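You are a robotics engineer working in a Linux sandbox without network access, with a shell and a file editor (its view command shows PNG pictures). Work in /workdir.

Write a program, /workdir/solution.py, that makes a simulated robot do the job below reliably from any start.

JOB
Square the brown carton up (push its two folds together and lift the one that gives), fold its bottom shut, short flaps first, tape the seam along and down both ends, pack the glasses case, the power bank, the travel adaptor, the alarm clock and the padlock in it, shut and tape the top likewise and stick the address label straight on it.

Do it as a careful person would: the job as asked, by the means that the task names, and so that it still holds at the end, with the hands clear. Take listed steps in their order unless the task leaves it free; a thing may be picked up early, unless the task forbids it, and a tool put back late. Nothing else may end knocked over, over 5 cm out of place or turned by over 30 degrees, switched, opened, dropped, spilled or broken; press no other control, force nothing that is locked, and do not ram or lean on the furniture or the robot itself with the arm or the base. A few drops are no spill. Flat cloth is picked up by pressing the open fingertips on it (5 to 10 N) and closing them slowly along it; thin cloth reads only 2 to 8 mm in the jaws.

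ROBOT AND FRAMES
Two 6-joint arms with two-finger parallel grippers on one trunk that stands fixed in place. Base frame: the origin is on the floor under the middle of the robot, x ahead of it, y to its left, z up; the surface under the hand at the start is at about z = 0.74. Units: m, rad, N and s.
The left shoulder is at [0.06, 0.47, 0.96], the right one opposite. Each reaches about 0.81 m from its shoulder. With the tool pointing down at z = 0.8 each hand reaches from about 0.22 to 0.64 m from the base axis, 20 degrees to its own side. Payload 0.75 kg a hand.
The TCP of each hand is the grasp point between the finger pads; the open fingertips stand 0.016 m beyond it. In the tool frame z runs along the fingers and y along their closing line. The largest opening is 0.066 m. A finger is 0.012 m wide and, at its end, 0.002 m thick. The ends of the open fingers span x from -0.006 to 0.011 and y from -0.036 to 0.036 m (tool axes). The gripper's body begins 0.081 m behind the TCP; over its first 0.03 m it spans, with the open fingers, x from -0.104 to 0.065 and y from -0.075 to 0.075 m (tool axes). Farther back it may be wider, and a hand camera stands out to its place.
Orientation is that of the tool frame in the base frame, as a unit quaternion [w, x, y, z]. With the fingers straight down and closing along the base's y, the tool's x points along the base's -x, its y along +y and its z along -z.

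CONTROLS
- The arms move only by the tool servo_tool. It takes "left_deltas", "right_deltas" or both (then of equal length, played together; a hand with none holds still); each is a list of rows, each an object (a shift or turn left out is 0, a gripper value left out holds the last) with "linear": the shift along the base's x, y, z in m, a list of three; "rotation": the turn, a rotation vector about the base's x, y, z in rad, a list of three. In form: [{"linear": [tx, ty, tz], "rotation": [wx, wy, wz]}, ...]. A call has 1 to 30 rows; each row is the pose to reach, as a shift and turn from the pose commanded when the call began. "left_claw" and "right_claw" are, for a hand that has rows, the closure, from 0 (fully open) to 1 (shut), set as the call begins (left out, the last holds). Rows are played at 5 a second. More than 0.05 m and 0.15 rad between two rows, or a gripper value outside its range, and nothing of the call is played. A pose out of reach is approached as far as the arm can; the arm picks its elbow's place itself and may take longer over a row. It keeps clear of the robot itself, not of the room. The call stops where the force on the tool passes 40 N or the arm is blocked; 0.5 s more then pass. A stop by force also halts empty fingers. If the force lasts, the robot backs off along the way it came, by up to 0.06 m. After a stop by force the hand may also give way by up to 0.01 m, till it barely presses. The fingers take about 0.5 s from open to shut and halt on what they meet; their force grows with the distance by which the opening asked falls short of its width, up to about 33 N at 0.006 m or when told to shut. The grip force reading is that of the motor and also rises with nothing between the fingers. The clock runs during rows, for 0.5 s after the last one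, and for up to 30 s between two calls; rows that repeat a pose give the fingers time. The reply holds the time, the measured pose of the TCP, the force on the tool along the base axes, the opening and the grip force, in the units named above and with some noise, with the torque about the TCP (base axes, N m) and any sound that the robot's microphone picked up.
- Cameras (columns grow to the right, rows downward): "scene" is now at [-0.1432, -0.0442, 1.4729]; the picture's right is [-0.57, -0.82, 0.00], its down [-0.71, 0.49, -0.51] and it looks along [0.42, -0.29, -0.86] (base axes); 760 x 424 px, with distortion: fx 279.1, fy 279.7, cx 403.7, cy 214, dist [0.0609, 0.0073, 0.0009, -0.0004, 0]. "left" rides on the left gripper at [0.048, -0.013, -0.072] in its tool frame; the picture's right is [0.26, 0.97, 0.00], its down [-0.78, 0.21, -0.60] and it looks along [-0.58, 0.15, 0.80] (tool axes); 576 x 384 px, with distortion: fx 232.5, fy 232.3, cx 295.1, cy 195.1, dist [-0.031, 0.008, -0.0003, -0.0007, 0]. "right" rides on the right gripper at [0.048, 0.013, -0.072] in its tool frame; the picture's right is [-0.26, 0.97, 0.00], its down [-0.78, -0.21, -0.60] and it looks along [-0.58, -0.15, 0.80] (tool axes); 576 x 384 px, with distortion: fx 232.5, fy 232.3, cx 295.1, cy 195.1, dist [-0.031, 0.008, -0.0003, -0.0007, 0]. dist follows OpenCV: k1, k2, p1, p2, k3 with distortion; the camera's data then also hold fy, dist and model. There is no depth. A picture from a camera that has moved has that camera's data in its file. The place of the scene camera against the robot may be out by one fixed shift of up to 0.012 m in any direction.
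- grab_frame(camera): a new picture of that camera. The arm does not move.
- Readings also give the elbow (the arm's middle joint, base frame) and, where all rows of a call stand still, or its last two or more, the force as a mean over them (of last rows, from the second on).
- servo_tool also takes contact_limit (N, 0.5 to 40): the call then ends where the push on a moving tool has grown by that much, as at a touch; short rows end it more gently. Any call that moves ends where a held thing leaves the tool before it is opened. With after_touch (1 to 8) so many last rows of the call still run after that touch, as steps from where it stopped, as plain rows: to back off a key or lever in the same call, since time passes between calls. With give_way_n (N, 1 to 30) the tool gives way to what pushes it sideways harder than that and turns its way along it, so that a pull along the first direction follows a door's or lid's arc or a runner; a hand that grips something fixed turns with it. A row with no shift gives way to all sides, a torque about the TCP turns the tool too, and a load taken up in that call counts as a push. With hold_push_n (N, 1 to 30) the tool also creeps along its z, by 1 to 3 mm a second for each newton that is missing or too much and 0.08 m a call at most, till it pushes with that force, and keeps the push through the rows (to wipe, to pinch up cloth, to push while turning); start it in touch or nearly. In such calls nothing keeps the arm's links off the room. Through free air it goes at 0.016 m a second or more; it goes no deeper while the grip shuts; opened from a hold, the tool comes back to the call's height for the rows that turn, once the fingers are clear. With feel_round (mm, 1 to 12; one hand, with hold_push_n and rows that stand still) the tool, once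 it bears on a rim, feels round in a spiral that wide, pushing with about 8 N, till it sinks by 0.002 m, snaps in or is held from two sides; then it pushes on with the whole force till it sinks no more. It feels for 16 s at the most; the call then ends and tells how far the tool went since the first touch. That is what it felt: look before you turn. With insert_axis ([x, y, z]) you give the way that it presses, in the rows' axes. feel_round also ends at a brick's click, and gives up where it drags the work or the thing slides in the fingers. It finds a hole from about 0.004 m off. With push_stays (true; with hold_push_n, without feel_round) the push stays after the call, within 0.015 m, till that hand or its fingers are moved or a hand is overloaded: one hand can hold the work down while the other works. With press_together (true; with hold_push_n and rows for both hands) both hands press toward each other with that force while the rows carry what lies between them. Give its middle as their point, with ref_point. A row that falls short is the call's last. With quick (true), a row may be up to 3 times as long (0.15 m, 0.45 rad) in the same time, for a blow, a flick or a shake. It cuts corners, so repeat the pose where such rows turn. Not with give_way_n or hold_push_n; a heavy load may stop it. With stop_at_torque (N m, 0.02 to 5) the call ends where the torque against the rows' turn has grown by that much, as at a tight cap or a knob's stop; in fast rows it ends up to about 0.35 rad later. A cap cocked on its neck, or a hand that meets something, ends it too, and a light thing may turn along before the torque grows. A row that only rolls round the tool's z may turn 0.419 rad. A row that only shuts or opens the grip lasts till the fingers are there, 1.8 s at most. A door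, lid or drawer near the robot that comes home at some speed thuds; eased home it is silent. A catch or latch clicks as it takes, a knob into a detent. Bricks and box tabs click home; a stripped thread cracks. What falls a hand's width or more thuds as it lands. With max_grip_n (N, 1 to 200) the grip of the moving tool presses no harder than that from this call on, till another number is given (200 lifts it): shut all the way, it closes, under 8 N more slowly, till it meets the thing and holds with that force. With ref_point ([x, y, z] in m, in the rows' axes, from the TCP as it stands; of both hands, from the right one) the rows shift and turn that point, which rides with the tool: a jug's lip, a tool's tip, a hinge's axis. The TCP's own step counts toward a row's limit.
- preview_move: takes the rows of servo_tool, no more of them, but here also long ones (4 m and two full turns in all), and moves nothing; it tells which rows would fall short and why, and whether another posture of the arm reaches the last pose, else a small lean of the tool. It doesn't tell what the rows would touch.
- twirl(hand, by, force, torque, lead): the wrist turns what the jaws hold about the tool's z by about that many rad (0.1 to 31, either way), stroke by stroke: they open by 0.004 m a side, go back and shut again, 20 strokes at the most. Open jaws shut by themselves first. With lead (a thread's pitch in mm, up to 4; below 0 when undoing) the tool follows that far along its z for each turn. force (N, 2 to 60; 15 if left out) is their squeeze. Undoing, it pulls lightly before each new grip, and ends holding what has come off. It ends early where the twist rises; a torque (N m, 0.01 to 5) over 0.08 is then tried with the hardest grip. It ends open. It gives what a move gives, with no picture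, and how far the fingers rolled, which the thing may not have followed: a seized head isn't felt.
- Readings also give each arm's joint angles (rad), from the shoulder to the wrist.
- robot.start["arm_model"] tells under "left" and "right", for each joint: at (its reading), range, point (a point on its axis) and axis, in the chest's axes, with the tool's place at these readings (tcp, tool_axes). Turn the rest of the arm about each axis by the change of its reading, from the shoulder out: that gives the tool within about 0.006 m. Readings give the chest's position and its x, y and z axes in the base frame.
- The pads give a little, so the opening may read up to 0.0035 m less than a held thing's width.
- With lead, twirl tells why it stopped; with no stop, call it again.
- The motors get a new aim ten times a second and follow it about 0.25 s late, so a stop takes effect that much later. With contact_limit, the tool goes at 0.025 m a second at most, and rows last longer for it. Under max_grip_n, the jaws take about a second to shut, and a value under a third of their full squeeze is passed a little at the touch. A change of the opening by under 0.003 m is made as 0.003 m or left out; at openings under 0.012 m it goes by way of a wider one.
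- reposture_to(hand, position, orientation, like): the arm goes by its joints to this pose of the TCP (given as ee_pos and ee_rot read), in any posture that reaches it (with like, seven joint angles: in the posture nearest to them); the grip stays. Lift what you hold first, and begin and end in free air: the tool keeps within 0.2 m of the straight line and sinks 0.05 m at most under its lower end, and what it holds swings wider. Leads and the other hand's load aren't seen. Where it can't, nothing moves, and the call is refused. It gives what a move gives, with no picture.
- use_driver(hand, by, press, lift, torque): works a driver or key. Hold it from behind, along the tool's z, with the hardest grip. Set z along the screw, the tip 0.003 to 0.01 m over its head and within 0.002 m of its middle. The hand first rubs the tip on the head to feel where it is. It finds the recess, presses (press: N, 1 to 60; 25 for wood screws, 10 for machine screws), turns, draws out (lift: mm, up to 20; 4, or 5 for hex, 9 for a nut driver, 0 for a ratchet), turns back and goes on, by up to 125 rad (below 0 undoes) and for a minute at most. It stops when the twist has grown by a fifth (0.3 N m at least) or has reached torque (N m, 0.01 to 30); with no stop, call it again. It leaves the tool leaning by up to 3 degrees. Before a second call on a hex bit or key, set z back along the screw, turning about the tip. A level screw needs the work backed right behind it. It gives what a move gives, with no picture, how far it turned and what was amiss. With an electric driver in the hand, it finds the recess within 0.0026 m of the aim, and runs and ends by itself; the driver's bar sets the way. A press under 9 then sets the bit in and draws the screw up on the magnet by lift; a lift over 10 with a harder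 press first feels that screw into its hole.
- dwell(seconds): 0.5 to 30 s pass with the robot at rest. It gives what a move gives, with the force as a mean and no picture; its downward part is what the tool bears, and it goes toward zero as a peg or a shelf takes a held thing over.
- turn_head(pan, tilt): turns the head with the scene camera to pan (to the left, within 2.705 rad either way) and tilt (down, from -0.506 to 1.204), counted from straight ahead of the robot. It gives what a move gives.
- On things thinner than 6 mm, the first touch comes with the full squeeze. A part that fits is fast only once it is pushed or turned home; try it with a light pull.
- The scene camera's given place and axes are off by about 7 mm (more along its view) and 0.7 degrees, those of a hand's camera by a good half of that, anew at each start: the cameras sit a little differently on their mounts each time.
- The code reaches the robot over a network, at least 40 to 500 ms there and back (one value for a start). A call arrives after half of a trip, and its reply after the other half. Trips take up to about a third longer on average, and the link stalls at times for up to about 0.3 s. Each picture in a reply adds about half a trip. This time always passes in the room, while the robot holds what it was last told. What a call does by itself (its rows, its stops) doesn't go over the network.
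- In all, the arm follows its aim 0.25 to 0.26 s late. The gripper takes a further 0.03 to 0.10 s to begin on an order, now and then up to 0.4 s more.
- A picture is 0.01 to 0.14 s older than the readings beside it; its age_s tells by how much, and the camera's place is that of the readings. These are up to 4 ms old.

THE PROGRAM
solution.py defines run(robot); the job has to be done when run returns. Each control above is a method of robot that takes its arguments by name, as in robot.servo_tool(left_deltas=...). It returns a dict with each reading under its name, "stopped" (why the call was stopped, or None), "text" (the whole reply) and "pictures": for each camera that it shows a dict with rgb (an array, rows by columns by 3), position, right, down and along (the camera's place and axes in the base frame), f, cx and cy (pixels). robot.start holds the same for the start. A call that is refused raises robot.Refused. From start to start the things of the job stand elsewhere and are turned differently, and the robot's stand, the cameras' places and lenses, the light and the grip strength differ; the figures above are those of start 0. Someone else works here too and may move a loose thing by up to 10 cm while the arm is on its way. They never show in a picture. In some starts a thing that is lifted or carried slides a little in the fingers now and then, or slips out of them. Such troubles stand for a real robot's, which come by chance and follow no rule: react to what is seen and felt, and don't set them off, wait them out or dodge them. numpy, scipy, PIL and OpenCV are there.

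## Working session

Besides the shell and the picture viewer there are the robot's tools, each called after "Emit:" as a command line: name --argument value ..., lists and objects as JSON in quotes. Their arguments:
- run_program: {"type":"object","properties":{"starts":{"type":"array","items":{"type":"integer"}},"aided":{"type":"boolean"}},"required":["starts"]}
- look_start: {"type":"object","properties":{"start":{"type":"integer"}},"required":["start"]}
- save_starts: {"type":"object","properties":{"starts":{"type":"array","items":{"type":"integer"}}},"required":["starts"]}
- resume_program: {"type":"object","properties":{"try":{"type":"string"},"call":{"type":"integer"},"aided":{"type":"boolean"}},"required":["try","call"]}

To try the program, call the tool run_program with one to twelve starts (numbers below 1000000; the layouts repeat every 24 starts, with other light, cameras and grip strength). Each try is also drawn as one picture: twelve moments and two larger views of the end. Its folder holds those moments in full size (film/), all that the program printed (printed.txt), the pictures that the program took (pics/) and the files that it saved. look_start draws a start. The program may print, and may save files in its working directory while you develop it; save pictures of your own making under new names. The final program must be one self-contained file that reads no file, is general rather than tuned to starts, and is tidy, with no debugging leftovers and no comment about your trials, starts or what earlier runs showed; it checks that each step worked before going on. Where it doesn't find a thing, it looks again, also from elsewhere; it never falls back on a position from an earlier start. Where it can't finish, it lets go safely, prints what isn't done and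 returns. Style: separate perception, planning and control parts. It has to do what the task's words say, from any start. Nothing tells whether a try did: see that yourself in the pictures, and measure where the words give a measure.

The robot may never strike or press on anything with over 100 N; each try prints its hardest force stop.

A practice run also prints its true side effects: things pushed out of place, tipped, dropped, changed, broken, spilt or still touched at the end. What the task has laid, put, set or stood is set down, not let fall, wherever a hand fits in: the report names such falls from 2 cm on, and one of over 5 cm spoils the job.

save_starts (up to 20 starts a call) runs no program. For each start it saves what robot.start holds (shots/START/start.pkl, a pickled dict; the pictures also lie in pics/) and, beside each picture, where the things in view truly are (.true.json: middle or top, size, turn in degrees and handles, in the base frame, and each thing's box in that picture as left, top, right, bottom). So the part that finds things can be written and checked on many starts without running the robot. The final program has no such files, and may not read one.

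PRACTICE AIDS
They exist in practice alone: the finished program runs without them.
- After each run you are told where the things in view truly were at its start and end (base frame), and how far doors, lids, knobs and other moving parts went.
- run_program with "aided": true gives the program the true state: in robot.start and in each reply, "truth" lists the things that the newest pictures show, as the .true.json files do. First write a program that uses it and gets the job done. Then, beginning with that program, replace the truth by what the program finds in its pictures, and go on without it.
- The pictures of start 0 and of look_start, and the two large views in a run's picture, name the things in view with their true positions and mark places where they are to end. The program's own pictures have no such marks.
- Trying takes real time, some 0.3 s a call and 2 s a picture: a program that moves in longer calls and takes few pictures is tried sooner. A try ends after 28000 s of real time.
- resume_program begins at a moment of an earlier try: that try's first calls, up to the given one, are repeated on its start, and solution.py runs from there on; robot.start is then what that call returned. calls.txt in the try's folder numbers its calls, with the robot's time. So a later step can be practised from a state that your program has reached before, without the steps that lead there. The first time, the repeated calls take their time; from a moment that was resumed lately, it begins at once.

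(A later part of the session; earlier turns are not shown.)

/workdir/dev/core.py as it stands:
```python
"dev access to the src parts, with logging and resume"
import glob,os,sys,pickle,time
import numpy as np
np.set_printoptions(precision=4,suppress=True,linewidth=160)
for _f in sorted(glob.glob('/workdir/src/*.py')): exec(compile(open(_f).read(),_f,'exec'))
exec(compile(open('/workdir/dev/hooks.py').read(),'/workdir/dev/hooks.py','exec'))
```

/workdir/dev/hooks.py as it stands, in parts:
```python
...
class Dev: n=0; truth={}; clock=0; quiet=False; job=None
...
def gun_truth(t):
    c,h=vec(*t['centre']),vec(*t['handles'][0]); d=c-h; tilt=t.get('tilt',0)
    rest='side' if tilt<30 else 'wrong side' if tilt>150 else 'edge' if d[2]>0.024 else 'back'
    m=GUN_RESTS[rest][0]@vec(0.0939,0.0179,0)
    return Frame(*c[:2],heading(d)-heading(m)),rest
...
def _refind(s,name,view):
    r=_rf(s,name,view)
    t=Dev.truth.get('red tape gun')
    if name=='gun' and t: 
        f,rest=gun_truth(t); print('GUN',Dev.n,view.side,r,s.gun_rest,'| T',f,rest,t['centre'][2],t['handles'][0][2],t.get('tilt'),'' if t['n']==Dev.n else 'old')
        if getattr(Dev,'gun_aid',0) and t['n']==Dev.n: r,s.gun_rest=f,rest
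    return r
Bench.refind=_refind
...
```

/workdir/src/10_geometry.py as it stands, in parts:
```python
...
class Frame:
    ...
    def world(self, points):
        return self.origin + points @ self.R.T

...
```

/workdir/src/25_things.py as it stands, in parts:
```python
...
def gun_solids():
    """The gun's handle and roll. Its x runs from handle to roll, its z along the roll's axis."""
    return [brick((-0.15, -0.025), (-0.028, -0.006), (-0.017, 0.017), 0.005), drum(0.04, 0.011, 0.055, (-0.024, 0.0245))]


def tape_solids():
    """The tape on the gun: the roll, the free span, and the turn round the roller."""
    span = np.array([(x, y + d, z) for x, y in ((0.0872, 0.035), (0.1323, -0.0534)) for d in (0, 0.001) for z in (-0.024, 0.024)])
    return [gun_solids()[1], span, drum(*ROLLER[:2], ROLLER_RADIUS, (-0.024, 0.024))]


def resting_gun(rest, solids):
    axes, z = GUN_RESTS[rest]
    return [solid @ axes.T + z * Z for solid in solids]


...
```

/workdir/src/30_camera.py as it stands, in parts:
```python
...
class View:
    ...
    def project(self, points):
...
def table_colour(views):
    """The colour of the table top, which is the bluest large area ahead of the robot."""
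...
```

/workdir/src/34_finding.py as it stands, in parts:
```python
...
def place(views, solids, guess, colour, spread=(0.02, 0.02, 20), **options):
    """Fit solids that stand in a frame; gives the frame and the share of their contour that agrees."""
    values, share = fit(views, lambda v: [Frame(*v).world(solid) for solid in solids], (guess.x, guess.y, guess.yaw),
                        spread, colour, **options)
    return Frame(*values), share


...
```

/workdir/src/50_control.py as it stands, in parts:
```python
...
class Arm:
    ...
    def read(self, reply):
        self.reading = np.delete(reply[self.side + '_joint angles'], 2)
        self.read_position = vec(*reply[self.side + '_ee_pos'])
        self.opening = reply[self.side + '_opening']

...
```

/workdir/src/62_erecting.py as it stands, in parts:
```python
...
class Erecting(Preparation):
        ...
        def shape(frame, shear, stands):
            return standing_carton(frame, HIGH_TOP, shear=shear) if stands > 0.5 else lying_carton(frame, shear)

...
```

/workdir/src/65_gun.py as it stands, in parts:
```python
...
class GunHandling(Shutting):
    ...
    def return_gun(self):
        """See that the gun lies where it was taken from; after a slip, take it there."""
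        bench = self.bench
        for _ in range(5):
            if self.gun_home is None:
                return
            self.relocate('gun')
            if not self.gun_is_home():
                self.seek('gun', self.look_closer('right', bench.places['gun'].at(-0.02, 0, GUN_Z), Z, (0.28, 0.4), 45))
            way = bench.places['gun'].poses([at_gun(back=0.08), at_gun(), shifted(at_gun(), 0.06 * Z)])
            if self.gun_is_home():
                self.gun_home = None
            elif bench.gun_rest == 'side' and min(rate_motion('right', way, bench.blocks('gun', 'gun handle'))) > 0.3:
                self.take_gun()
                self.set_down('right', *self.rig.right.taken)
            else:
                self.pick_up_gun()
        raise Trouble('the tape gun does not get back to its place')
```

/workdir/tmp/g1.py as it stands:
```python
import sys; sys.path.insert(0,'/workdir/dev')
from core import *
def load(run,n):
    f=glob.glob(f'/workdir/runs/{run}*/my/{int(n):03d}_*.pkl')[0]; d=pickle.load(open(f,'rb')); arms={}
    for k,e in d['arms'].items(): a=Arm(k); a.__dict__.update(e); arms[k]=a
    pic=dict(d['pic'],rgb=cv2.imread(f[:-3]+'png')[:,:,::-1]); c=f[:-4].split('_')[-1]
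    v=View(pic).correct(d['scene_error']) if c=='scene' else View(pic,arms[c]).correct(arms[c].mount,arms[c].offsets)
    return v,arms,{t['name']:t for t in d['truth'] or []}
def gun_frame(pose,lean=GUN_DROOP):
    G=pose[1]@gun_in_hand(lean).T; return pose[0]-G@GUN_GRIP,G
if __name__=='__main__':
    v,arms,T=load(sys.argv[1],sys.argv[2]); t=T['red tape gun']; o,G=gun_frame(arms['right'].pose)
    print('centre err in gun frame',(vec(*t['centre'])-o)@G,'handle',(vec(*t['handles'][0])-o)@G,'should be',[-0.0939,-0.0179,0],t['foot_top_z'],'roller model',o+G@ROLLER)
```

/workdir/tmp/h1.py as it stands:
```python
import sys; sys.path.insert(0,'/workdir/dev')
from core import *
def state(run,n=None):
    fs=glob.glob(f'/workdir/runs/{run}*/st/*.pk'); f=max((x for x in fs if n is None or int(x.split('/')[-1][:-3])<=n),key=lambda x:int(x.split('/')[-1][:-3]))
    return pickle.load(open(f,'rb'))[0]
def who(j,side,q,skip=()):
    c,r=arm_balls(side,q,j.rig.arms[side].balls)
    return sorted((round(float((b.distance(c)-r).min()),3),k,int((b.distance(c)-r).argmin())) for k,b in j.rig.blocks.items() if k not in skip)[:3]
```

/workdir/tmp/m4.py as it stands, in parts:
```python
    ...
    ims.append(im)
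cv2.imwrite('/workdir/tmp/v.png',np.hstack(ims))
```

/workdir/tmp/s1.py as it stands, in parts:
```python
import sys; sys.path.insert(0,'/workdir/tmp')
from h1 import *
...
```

Emit:
resume_program --try "120_start0" --call 390 --aided true

```text
start 0: the program ran to its end; ended at 1117 s after 112 calls; force stops 6, the hardest at 50 N; side effects: none; picture: runs/124_start0/film.png
truly, at the start (base frame, m): brown carton middle [0.463, -0.35, 0.742], turned -74.0 degrees; glasses case middle [0.347, 0.028, 0.757], turned 35.0 degrees; brown carton inside top [0.423, -0.362, 0.841], turned -74.0 degrees; power bank middle [0.388, -0.081, 0.751], turned -9.0 degrees; travel adaptor middle [0.293, -0.174, 0.759], turned 52.0 degrees; alarm clock middle [0.413, -0.169, 0.752], turned -84.0 degrees; padlock middle [0.582, -0.141, 0.749], turned -131.0 degrees; address label middle [0.545, 0.013, 0.815], turned -107.0 degrees; label feeder middle [0.563, 0.008, 0.777], turned -107.0 degrees; brown carton left bottom flap middle [0.365, -0.349, 0.749], turned to 0.0 degrees (shut 90.0, open 0.0); brown carton front bottom flap middle [0.369, -0.377, 0.742], turned to 0.0 degrees (shut 90.0, open 0.0); brown carton left wall middle [0.455, -0.324, 0.749], turned to 2.0 degrees (shut 90.0, open 0.0); brown carton back bottom flap middle [0.422, -0.564, 0.752], turned to 0.0 degrees (shut 90.0, open 0.0); brown carton back wall middle [0.516, -0.538, 0.752], turned to 178.0 degrees (shut 90.0, open 0.0); brown carton left top flap middle [0.546, -0.298, 0.749], turned to 0.0 degrees (shut 90.0, open 0.0); brown carton front top flap middle [0.557, -0.324, 0.742], turned to 0.0 degrees (shut 90.0, open 0.0)
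truly, at the end (base frame, m): brown carton middle [0.341, -0.305, 0.886], turned -59.0 degrees; glasses case middle [0.262, -0.661, 0.757], turned 89.0 degrees; brown carton inside top [0.426, -0.254, 0.929], turned -59.0 degrees; power bank middle [0.294, -0.89, 0.751], turned -39.0 degrees; travel adaptor middle [0.403, 0.063, 0.759], turned 62.0 degrees; alarm clock middle [0.4, -0.936, 0.752], turned -89.0 degrees; padlock middle [0.301, -0.974, 0.749], turned 175.0 degrees; address label middle [0.545, 0.014, 0.815], turned -107.0 degrees; red tape gun middle [0.349, -0.745, 0.789], turned 96.0 degrees; folded teal t-shirt middle [0.419, 0.655, 0.771], turned -89.0 degrees; folded teal t-shirt middle [0.411, 0.646, 0.75], turned -91.0 degrees; brown carton front bottom flap middle [0.383, -0.279, 0.935], turned to 90.1 degrees (shut 90.0, open 0.0)
truly, parts that move: brown carton left bottom flap turns from 90 (shut) to 0 (open) degrees: 0 at the start, 0 to 107 on the way, 89.9 at the end; brown carton front bottom flap turns from 90 (shut) to 0 (open) degrees: 0 at the start, 0 to 90.3 on the way, 90.1 at the end; brown carton left wall turns from 90 (shut) to 0 (open) degrees: 2 at the start, 2 to 135 on the way, 90 at the end; brown carton back bottom flap turns from 90 (shut) to 0 (open) degrees: 0 at the start, -0.3 to 90.2 on the way, 90.2 at the end; brown carton back wall turns from 90 (shut) to 0 (open) degrees: 178 at the start, 45 to 178 on the way, 90 at the end; brown carton left top flap turns from 90 (shut) to 0 (open) degrees: 0 at the start, 0 to 0 on the way, 0 at the end; brown carton front top flap turns from 90 (shut) to 0 (open) degrees: 0 at the start, -2.1 to 6.1 on the way, 1.5 at the end; brown carton back top flap turns from 90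 (shut) to 0 (open) degrees: 0 at the start, -0.8 to 3.5 on the way, 0.5 at the end
```

```bash
cd /workdir; grep -E "^STEP|^GUN|^[a-z_]+: |^WHERE|^DONE|^FAILED|>>" runs/124*/log.txt | cut -c1-140
```

```text
STEP 0 drop 401 t=0 1 8 48
GUN 415 None (0.3393, -0.7552, 95.3) back | T (0.3490, -0.7450, 96.7) back 0.789 0.772 90 
GUN 419 right (0.3497, -0.7519, 94.9) wrong side | T (0.3490, -0.7450, 96.7) back 0.789 0.772 90 
   >> 421 stopped in row 8 (right hand): the force on the tool passed its limit at 49 N (the readings are from after the stop); the commande
return_gun: stopped in row 8 (right hand): the force on the tool passed its limit at 49 N (the readings are from after the stop); the comman
WHERE 421 Stopped attempt:27 return_gun:83 pick_up_gun:52 move:175 play:155
GUN 433 None (0.3391, -0.7561, 95.8) back | T (0.3490, -0.7450, 96.7) back 0.789 0.772 90 
GUN 437 right (0.3340, -0.7575, 96.0) back | T (0.3490, -0.7450, 96.7) back 0.789 0.772 90 
   >> 439 stopped in row 8 (right hand): the force on the tool passed its limit at 47 N (the readings are from after the stop); the commande
return_gun: stopped in row 8 (right hand): the force on the tool passed its limit at 47 N (the readings are from after the stop); the comman
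WHERE 439 Stopped attempt:27 return_gun:83 pick_up_gun:52 move:175 play:155
GUN 451 None (0.3395, -0.7565, 95.6) back | T (0.3490, -0.7450, 96.7) back 0.789 0.772 90 
GUN 455 right (0.3342, -0.7576, 95.8) back | T (0.3490, -0.7450, 96.7) back 0.789 0.772 90 
   >> 457 stopped in row 8 (right hand): the force on the tool passed its limit at 50 N (the readings are from after the stop); the commande
return_gun: stopped in row 8 (right hand): the force on the tool passed its limit at 50 N (the readings are from after the stop); the comman
WHERE 457 Stopped attempt:27 return_gun:83 pick_up_gun:52 move:175 play:155
GUN 469 None (0.3391, -0.7562, 95.8) back | T (0.3490, -0.7450, 96.7) back 0.789 0.772 90 
GUN 473 right (0.3339, -0.7582, 95.8) back | T (0.3490, -0.7450, 96.7) back 0.789 0.772 90 
   >> 475 stopped in row 8 (right hand): the force on the tool passed its limit at 49 N (the readings are from after the stop); the commande
return_gun: stopped in row 8 (right hand): the force on the tool passed its limit at 49 N (the readings are from after the stop); the comman
WHERE 475 Stopped attempt:27 return_gun:83 pick_up_gun:52 move:175 play:155
GUN 487 None (0.3392, -0.7562, 95.7) back | T (0.3490, -0.7450, 96.7) back 0.789 0.772 90 
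GUN 491 right (0.3343, -0.7573, 95.9) back | T (0.3490, -0.7450, 96.7) back 0.789 0.772 90 
   >> 493 stopped in row 8 (right hand): the force on the tool passed its limit at 50 N (the readings are from after the stop); the commande
return_gun: stopped in row 8 (right hand): the force on the tool passed its limit at 50 N (the readings are from after the stop); the comman
WHERE 493 Stopped attempt:27 return_gun:83 pick_up_gun:52 move:175 play:155
FAILED 502 Traceback (most recent call last):
```

```bash
cd /workdir; cat > tmp/f2.py <<'P'
"f2.py RUN n n ... : overlay true (cyan) and found (magenta) gun"
import sys; sys.path.insert(0,'/workdir/tmp')
from g1 import *
ims=[]
for a in sys.argv[1:]:
    run,n=a.split(':')
    v,arms,T=load(run,n); v.table_colour=table_colour([v]); im=np.ascontiguousarray(v.rgb[:,:,::-1]).astype(np.uint8)
    k=1 if v.side else 3; im=cv2.resize(im,None,fx=k,fy=k,interpolation=cv2.INTER_CUBIC); c=vec(0.5,-0.6,0.77)
    if 'red tape gun' in T:
        f,rest=gun_truth(T['red tape gun']); c=f.at(0,0,0.77)
        for s in resting_gun(rest,gun_solids()+tape_solids()[1:]): cv2.polylines(im,[cv2.convexHull((k*v.project(f.world(s))+(k-1)/2).astype(np.int32))],True,(255,255,0),1)
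    if v.side is None: x,y=np.clip((k*v.project(c)).astype(int)-(288,192),0,(im.shape[1]-576,im.shape[0]-384)); im=im[y:y+384,x:x+576]
    im=cv2.resize(im,(480,320),interpolation=cv2.INTER_AREA); cv2.putText(im,a,(5,18),0,0.6,(0,0,255),2); ims.append(im)
n=min(3,len(ims)); ims+=[ims[0]*0]*(-len(ims)%n)
cv2.imwrite('tmp/v.png',np.vstack([np.hstack(ims[i:i+n]) for i in range(0,len(ims),n)]))
P
python3 tmp/f2.py 124:415 124:419 124:437; sed -n '/^\[42[01] /p' runs/124*/log.txt
```

```text
[420 t=973] r p=[ 0.36  -0.862  0.827] e=[-3  0  1] re=[0 0 0] f=[-11  14   1] op=0.0656
[421 t=976] r p=[ 0.361 -0.855  0.805] e=[  1 -17  44] re=[-2 -1 -2] f=[-8 11  2] op=0.0656Traceback (most recent call last):
  File "/workdir/tmp/f2.py", line 7, in <module>
    v,arms,T=load(run,n); v.table_colour=table_colour([v]); im=np.ascontiguousarray(v.rgb[:,:,::-1]).astype(np.uint8)
             ~~~~^^^^^^^
  File "/workdir/tmp/g1.py", line 4, in load
    f=glob.glob(f'/workdir/runs/{run}*/my/{int(n):03d}_*.pkl')[0]; d=pickle.load(open(f,'rb')); arms={}
      ~~~~~~~~~~~~~~~~~~~~~~~~~~~~~~~~~~~~~~~~~~~~~~~~~~~~~~~~^^^
IndexError: list index out of range
```

View /workdir/tmp/v.png

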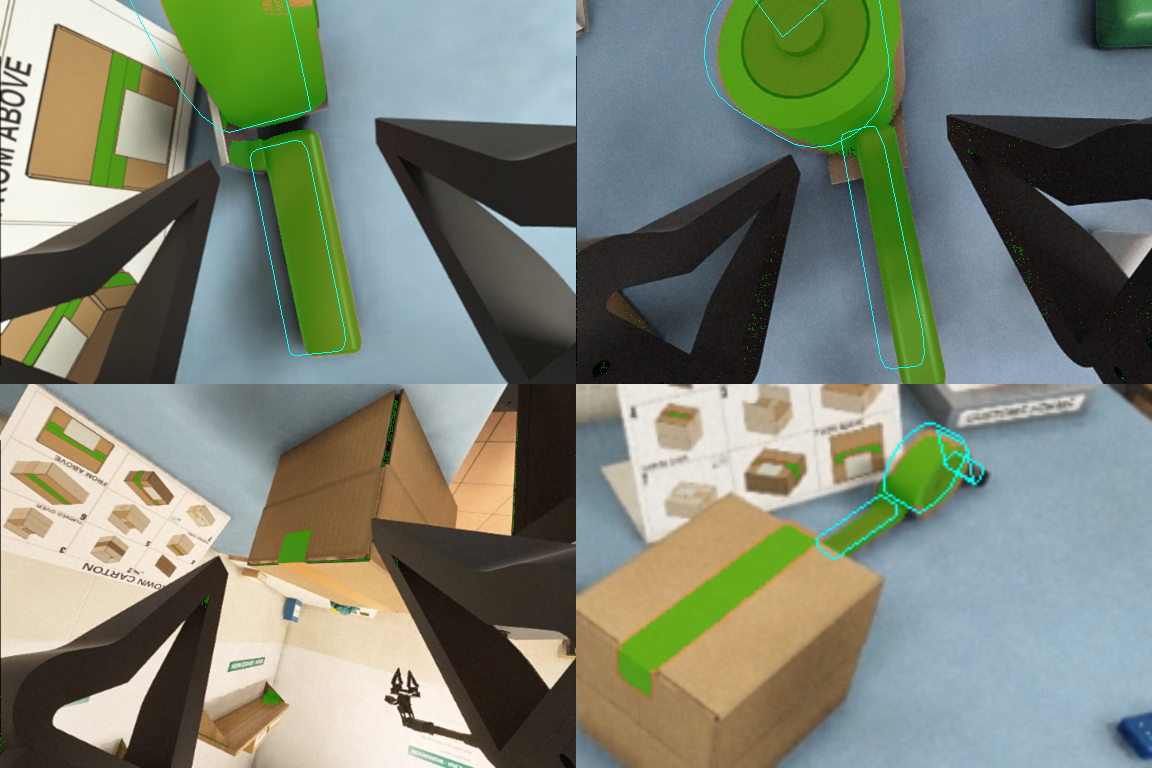

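```bash
cd /workdir; ls runs/124*/my | grep png | head -12 | tr '\n' ' '; python3 tmp/f2.py 124:415 124:418 124:436; python3 - <<'P'
import pickle
d=pickle.load(open('/workdir/runs/124_start0/my/418_right.pkl','rb')); print([t for t in d['truth'] if 'gun' in t['name']])
P
```

```text
393_scene.png 394_scene.png 397_right.png 415_scene.png 416_right.png 418_right.png 433_scene.png 434_right.png 436_right.png 451_scene.png 452_right.png 454_right.png [{'name': 'red tape gun', 'centre': [0.349, -0.745, 0.789], 'size': [0.307, 0.125, 0.058], 'yaw': 96.0, 'tilt': 90, 'foot_top_z': [0.676, 0.903], 'handles': [[0.36, -0.838, 0.772]]}]
```

View /workdir/tmp/v.png

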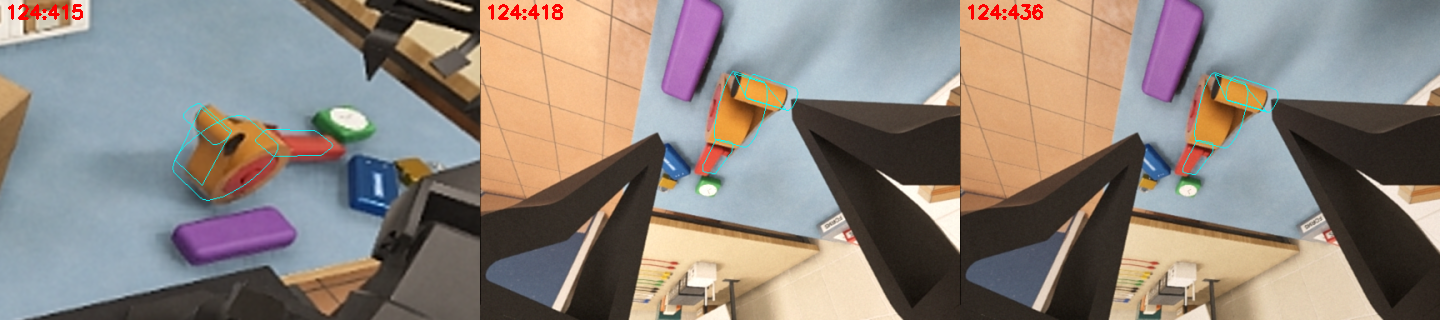

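```bash
cd /workdir; python3 - <<'P'
s=open('dev/hooks.py').read()
s=s.replace("""        if getattr(Dev,'gun_aid',0) and t['n']==Dev.n: r,s.gun_rest=f,rest
""","""        if getattr(Dev,'gun_aid',0) and t['n']==Dev.n and (rest!=s.gun_rest or r is None or r.gap(f)[0]>0.03 or r.gap(f)[1]>15):
            r,s.gun_rest=place([view],resting_gun(rest,gun_solids()),f,is_gun,reaches=(14,8,4,2))[0],rest; print('GUN fixed',r)
""")
open('dev/hooks.py','w').write(s)
P
sed -i 's/Z, (0.28, 0.4), 45))/Z, (0.26, 0.4), 28))/' src/65_gun.py; dev/drops '(120,390,"start0"),6,1,aid=1'
```

```text
(no output)
```

Emit:
resume_program --try "120_start0" --call 390 --aided true

```text
start 0: the program ran to its end; ended at 1120 s after 112 calls; force stops 5, the hardest at 55 N; side effects: none; picture: runs/125_start0/film.png
truly, at the start (base frame, m): brown carton middle [0.463, -0.35, 0.742], turned -74.0 degrees; glasses case middle [0.347, 0.028, 0.757], turned 35.0 degrees; brown carton inside top [0.423, -0.362, 0.841], turned -74.0 degrees; power bank middle [0.388, -0.081, 0.751], turned -9.0 degrees; travel adaptor middle [0.293, -0.174, 0.759], turned 52.0 degrees; alarm clock middle [0.413, -0.169, 0.752], turned -84.0 degrees; padlock middle [0.582, -0.141, 0.749], turned -131.0 degrees; address label middle [0.545, 0.013, 0.815], turned -107.0 degrees; label feeder middle [0.563, 0.008, 0.777], turned -107.0 degrees; brown carton left bottom flap middle [0.365, -0.349, 0.749], turned to 0.0 degrees (shut 90.0, open 0.0); brown carton front bottom flap middle [0.369, -0.377, 0.742], turned to 0.0 degrees (shut 90.0, open 0.0); brown carton left wall middle [0.455, -0.324, 0.749], turned to 2.0 degrees (shut 90.0, open 0.0); brown carton back bottom flap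 middle [0.422, -0.564, 0.752], turned to 0.0 degrees (shut 90.0, open 0.0); brown carton back wall middle [0.516, -0.538, 0.752], turned to 178.0 degrees (shut 90.0, open 0.0); brown carton left top flap middle [0.546, -0.298, 0.749], turned to 0.0 degrees (shut 90.0, open 0.0); brown carton front top flap middle [0.557, -0.324, 0.742], turned to 0.0 degrees (shut 90.0, open 0.0)
truly, at the end (base frame, m): brown carton middle [0.341, -0.305, 0.886], turned -59.0 degrees; glasses case middle [0.259, -0.764, 0.757], turned 117.0 degrees; brown carton inside top [0.426, -0.254, 0.929], turned -59.0 degrees; power bank middle [0.3, -0.88, 0.751], turned -30.0 degrees; travel adaptor middle [0.403, 0.063, 0.759], turned 62.0 degrees; alarm clock middle [0.4, -0.936, 0.752], turned -89.0 degrees; padlock middle [0.303, -0.97, 0.749], turned -180.0 degrees; address label middle [0.545, 0.014, 0.815], turned -107.0 degrees; red tape gun middle [0.296, -0.655, 0.78], turned 77.0 degrees; folded teal t-shirt middle [0.419, 0.655, 0.771], turned -89.0 degrees; folded teal t-shirt middle [0.411, 0.646, 0.75], turned -91.0 degrees; brown carton front bottom flap middle [0.383, -0.279, 0.935], turned to 90.1 degrees (shut 90.0, open 0.0)
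truly, parts that move: brown carton left bottom flap turns from 90 (shut) to 0 (open) degrees: 0 at the start, 0 to 89.9 on the way, 89.9 at the end; brown carton front bottom flap turns from 90 (shut) to 0 (open) degrees: 0 at the start, 0 to 90.1 on the way, 90.1 at the end; brown carton left wall turns from 90 (shut) to 0 (open) degrees: 2 at the start, 2 to 90 on the way, 90 at the end; brown carton back bottom flap turns from 90 (shut) to 0 (open) degrees: 0 at the start, 0 to 90.2 on the way, 90.2 at the end; brown carton back wall turns from 90 (shut) to 0 (open) degrees: 178 at the start, 178 to 178 on the way, 178 at the end; brown carton left top flap turns from 90 (shut) to 0 (open) degrees: 0 at the start, 0 to 0 on the way, 0 at the end; brown carton front top flap turns from 90 (shut) to 0 (open) degrees: 0 at the start, 0 to 1.5 on the way, 1.5 at the end
```

```bash
cd /workdir; cat > dev/gl <<'P'
#!/bin/bash
grep -E "^STEP|^GUN|^WHERE|^DONE|^FAILED|^[a-z_]+: " /workdir/runs/$1*/log.txt | sed -E 's/(attempt|move|play):[0-9]+ ?//g; s/\(the readings.*//; s/; the commanded.*//; s/([0-9]\.[0-9]{3})[0-9]/\1/g; s/ 0\.[0-9]+ 0\.[0-9]+ [0-9]+ (old)?$/ \1/' | cut -c1-125 | head -${2:-60}
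P
chmod +x dev/gl; dev/gl 125
```

```text
STEP 0 drop 401 t=0 1 8 48
GUN 415 None (0.183, -0.704, 77.1) side | T (0.272, -0.623, 56.2) wrong side 
GUN fixed (0.267, -0.638, 64.6)
GUN 419 right None side | T (0.272, -0.623, 56.2) wrong side 
GUN fixed (0.255, -0.628, 56.0)
return_gun: stopped in row 8 (right hand): the force on the tool passed its limit at 43 N 
WHERE 421 Stopped return_gun:83 pick_up_gun:52 
GUN 433 None (0.232, -0.692, 244.9) side | T (0.278, -0.633, 61.8) wrong side 
GUN fixed (0.272, -0.649, 70.1)
GUN 437 right None side | T (0.278, -0.633, 61.8) wrong side 
GUN fixed (0.261, -0.638, 61.9)
return_gun: stopped in row 8 (right hand): the force on the tool passed its limit at 40 N 
WHERE 439 Stopped return_gun:83 pick_up_gun:52 
GUN 451 None (0.214, -0.700, 253.3) wrong side | T (0.285, -0.640, 66.6) wrong side 
GUN fixed (0.279, -0.656, 73.8)
GUN 455 right None side | T (0.285, -0.640, 66.6) wrong side 
GUN fixed (0.268, -0.646, 66.2)
return_gun: stopped in row 8 (right hand): the force on the tool passed its limit at 40 N 
WHERE 457 Stopped return_gun:83 pick_up_gun:52 
GUN 469 None (0.252, -0.721, 262.0) edge | T (0.291, -0.649, 72.9) wrong side 
GUN fixed (0.284, -0.665, 80.3)
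GUN 473 right None side | T (0.291, -0.649, 72.9) wrong side 
GUN fixed (0.275, -0.655, 72.2)
return_gun: stopped in row 8 (right hand): the force on the tool passed its limit at 48 N 
WHERE 475 Stopped return_gun:83 pick_up_gun:52 
GUN 487 None (0.251, -0.736, 262.2) edge | T (0.295, -0.654, 76.4) wrong side 
GUN fixed (0.288, -0.669, 83.1)
GUN 491 right None side | T (0.295, -0.654, 76.4) wrong side 
GUN fixed (0.278, -0.661, 76.1)
return_gun: stopped in row 8 (right hand): the force on the tool passed its limit at 55 N 
WHERE 493 Stopped return_gun:83 pick_up_gun:52 
FAILED 502 Traceback (most recent call last):
```

```bash
cd /workdir; python3 tmp/f2.py 125:415 125:418 125:490; sed -n '/^\[4\(2[01]\|9[23]\) /p' runs/125*/log.txt; python3 - <<'P'
import pickle
d=pickle.load(open('/workdir/runs/125_start0/my/418_right.pkl','rb')); print([(t['name'],t['centre'],t.get('handles'),t.get('tilt')) for t in d['truth'] if 'centre' in t])
import sys; sys.path.insert(0,'/workdir/tmp')
from h1 import *
j=state('125',420); print(j.bench.places, j.bench.table, j.rig.right.offsets, j.rig.scene_error)
P
```

```text
[420 t=976] r p=[ 0.159 -0.71   0.836] e=[0 0 0] re=[0 0 0] f=[-1 -2  6] op=0.0656
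[421 t=978] r p=[ 0.176 -0.731  0.786] e=[  3 -12  18] re=[-3 -1  1] f=[1 1 2] op=0.0659
[492 t=1105] r p=[ 0.245 -0.784  0.837] e=[-3  2  1] re=[0 0 0] f=[-6  8  2] op=0.0656
[493 t=1107] r p=[ 0.241 -0.786  0.804] e=[10 -3 36] re=[-1 -1  0] f=[-4  5  8] op=0.0648
[('brown carton', [0.341, -0.305, 0.886], None, 90), ('glasses case', [0.225, -0.71, 0.757], None, 0), ('power bank', [0.299, -0.879, 0.751], None, 0), ('travel adaptor', [0.403, 0.063, 0.759], None, 0), ('alarm clock', [0.4, -0.936, 0.752], None, 0), ('padlock', [0.303, -0.97, 0.749], None, 0), ('address label', [0.545, 0.014, 0.815], None, 0), ('red tape gun', [0.272, -0.623, 0.782], [[0.206, -0.69, 0.798]], 169), ('brown carton front bottom flap', [0.383, -0.279, 0.935], [[0.397, -0.223, 0.934]], None), ('brown carton front top flap', [0.342, -0.304, 0.789], [[0.343, -0.304, 0.748]], None), ('folded teal t-shirt', [0.419, 0.655, 0.771], None, 0), ('brown carton back bottom flap', [0.469, -0.228, 0.934], [[0.454, -0.284, 0.934]], None), ('brown carton left bottom flap', [0.386, -0.187, 0.931], [[0.434, -0.206, 0.931]], None), ('folded teal t-shirt', [0.411, 0.646, 0.75], None, 0), ('brown carton left wall', [0.361, -0.145, 0.886], None, None)]
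{'carton': (0.4180, -0.2586, 30.8), 'gun': (0.2550, -0.6283, 56.0), 'label': (0.5363, 0.0079, -16.9), 'glasses case': (0.2600, -0.7000, 90.0), 'power bank': (0.2800, -0.8800, 150.0), 'travel adaptor': (0.4000, 0.0600, 60.0), 'alarm clock': (0.3800, -0.9400, 0.0), 'padlock': (0.2800, -0.9600, 270.0)} [ 0.2013  1.0388 -1.1052  0.2556 -0.0705] [-0.046  -0.0135  0.012   0.0821  0.0518 -0.041 ] [ 0.0015 -0.0028 -0.0059 -0.0187  0.0121  0.007 ]
```

View /workdir/tmp/v.png

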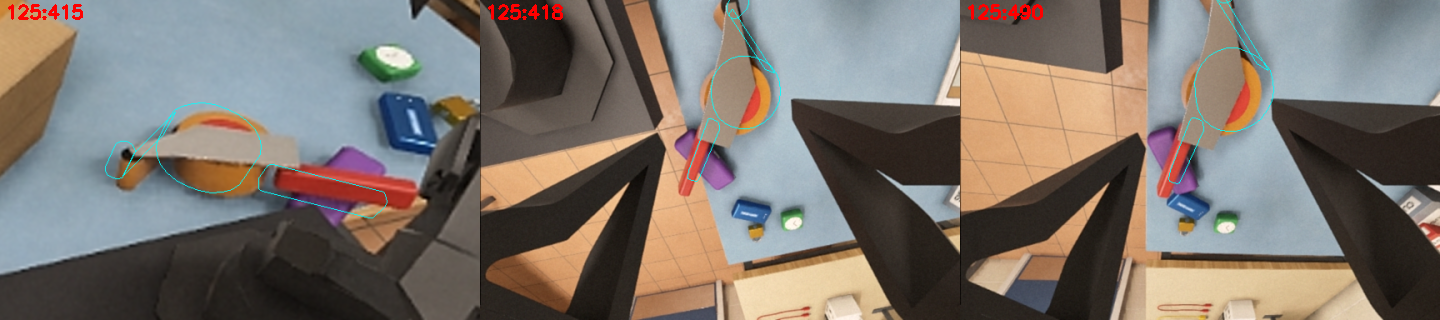

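```bash
cd /workdir; wc -l src/*.py; ls dev tmp | head -100; ls runs | tail -5
```

```text
    29 src/00_head.py
   143 src/10_geometry.py
   141 src/20_arm.py
   108 src/25_things.py
   288 src/30_camera.py
    61 src/32_calibration.py
   206 src/34_finding.py
   113 src/40_route.py
   257 src/42_motions.py
   251 src/44_sites.py
   191 src/46_moving_items.py
   231 src/50_control.py
   123 src/55_bench.py
   261 src/60_job.py
   149 src/62_erecting.py
   141 src/64_shutting.py
    84 src/65_gun.py
   103 src/66_taping.py
    85 src/68_packing.py
    63 src/70_labelling.py
    31 src/90_run.py
  3059 total
dev:
__pycache__
build
calib0.py
calib1.py
calib2.py
calib3.py
core.py
data.py
drops
dry
ed.py
ev
exp_flap1.py
exp_flap2.py
exp_flap3.py
exp_flap4.py
exp_sq.py
exp_stand.py
exp_stand2.py
exp_stand3.py
exp_stand4.py
fake.py
fing.py
gl
gun.py
hooks.py
lay.py
layouts.py
lib.py
log
mv.py
ov.py
pack.py
res
steps.py
sum
tsum
view.py

tmp:
006_start14.pkl
006_start38.pkl
a.txt
a1.py
a2.py
a3.py
a4.py
a5.py
a6.py
a7.py
a8.py
an.py
an2.py
an3.py
an4.py
b.txt
c1.py
comp.py
comp2.py
dry
e.py
e1.py
e2.py
e3.py
e4.py
e5.py
f1.py
f2.pkl
f2.py
f3.py
g1.py
g2.py
g3.py
h1.py
h2.py
i1.py
i2.py
k1.py
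k2.py
k3.py
k4.py
k5.py
k6.py
k7.py
k8.py
layouts.pk
m1.png
m1.py
m2.png
m2.py
m3.py
m4.py
m5.py
m6.py
m7.py
m8.py
mont.py
o1
o1.txt
121_start27
122_start27
123_start27
124_start0
125_start0
```

```bash
cd /workdir; cat src/65_gun.py; cat src/90_run.py
```

```text
# ======================================================================== the job: handling the tape gun

class GunHandling(Shutting):
    """Takes the tape gun and puts it back, also after it has slipped out of the fingers."""

    def __init__(self, robot):
        super().__init__(robot)
        self.gun_home = None           # where the gun was taken from, until it is seen to lie there again

    def take_gun(self):
        rig, bench, arm = self.rig, self.bench, self.rig.right
        frame = bench.find('gun', bench.look())
        if frame is None:
            raise Trouble('the tape gun is not to be seen')
        bench.note('gun', frame)
        rig.travel('right', frame.pose(at_gun(back=0.08)), [frame.pose(at_gun())], claw=0)
        rig.move(0.08, right=frame.pose(at_gun(back=0.06)))
        seen = bench.find('gun', bench.look('right'), frame)
        if seen is None or frame.gap(seen)[0] > 0.02 or frame.gap(seen)[1] > 10:
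            raise Trouble('the tape gun is not where it was')
        grasp = seen.pose(at_gun())
        rig.move(0.05, right=[seen.pose(at_gun(back=0.03)), grasp])
        rig.grip('right', 1, 6, max_grip_n=200)
        if not 0.014 < arm.opening < 0.028:
            raise Trouble('the fingers missed the tape gun')
        hand = gun_in_hand(GUN_DROOP)
        arm.load, arm.held = (GUN_MASS, (GUN_CENTRE - GUN_GRIP) @ hand), gun_balls()
        arm.push_point = (ROLLER - GUN_GRIP) @ hand
        self.gun_home = self.gun_home or seen
        arm.taken = 'gun', self.gun_home, from_above(self.gun_home.pose(at_gun(GUN_DROOP)))
        bench.note('gun', None)
        rig.move(0.06, right=shifted(grasp, 0.06 * Z))

    def swing_gun(self, goal):
        """Turn the gun round where a slip would let it fall only a little way, and onto its right side."""
        for posture in plan_swing(self.rig.right.posture, goal, self.rig.gap('right')):
            self.rig.travel('right', posture, margin=0.015)

    def set_down(self, side, name, frame, way):
        if name == 'gun':
            self.swing_gun(way[0])
        super().set_down(side, name, frame, way)

    def pick_up_gun(self):
        """Lift the fallen gun by its handle, in a grip so light that it turns and hangs, and lay it down the right way."""
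        rig, bench, arm = self.rig, self.bench, self.rig.right
        frame, rest, blocks = bench.places['gun'], bench.gun_rest, bench.blocks('gun', 'gun handle')
        x, (above, _, grasp, *lift) = plan_pickup(frame, rest, blocks)
        way = laying_gun(x, grasp[1][:, 1] @ frame.R @ GUN_RESTS[rest][0])
        spot = plan_gun_spot(way, self.gun_home, bench.table, blocks)
        rig.travel('right', above, [grasp, *lift], claw=0, margin=0.015)
        rig.move(0.05, right=grasp)
        rig.grip('right', 1, 7, max_grip_n=12)
        if not 0.014 < arm.opening < 0.045:
            raise Trouble('the fingers missed the tape gun')
        arm.taken, arm.load = ('gun', frame, from_above(grasp)), (GUN_MASS, ZERO)
        bench.note('gun', None)
        rig.move(0.06, right=lift)
        rig.grip('right', 1, max_grip_n=200)
        arm.taken, arm.held, bench.gun_rest = ('gun', spot, spot.poses(way)), hanging_balls(x), 'side'
        self.set_down('right', *arm.taken)

    def gun_is_home(self):
        distance, angle = self.bench.places['gun'].gap(self.gun_home)
        return self.bench.gun_rest == 'side' and distance < 0.03 and angle < 18

    def return_gun(self):
        """See that the gun lies where it was taken from; after a slip, take it there."""
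        bench = self.bench
        for _ in range(5):
            if self.gun_home is None:
                return
            self.relocate('gun')
            if not self.gun_is_home():
                self.seek('gun', self.look_closer('right', bench.places['gun'].at(-0.02, 0, GUN_Z), Z, (0.26, 0.4), 28))
            way = bench.places['gun'].poses([at_gun(back=0.08), at_gun(), shifted(at_gun(), 0.06 * Z)])
            if self.gun_is_home():
                self.gun_home = None
            elif bench.gun_rest == 'side' and min(rate_motion('right', way, bench.blocks('gun', 'gun handle'))) > 0.3:
                self.take_gun()
                self.set_down('right', *self.rig.right.taken)
            else:
                self.pick_up_gun()
        raise Trouble('the tape gun does not get back to its place')
# ======================================================================== the job as a whole

def job_steps(job):
    return (('find the things', job.look_round),
            ('calibrate', job.calibrate),
            ('make room', job.make_room),
            ('slide the flat carton into reach', job.slide_flat),
            ('square the carton up', job.square),
            ('stand it up', job.stand_up),
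            ('fold the bottom', job.fold_flaps, HIGH_TOP, 'shut bottom'),
            ('tape the bottom', job.tape_shut, HIGH_TOP, 'tape bottom'),
            ('check the tape gun', job.return_gun),
            ('turn the carton over', job.turn_over),
            ('pack the items', job.pack),
            ('fold the top', job.fold_flaps, LOW_TOP, 'shut top'),
            ('tape the top', job.tape_shut, LOW_TOP, 'tape top'),
            ('stick the label on', job.stick_label),
            ('put the tape gun back', job.return_gun))


def run(robot):
    job = Labelling(robot)
    steps = job_steps(job)
    for number, (_, *step) in enumerate(steps):
        try:
            job.attempt(*step)
        except Exception:
            job.give_up()
            print('Not done: ' + ', '.join(what for what, *_ in steps[number:]))
            return
    print('Done.')
```

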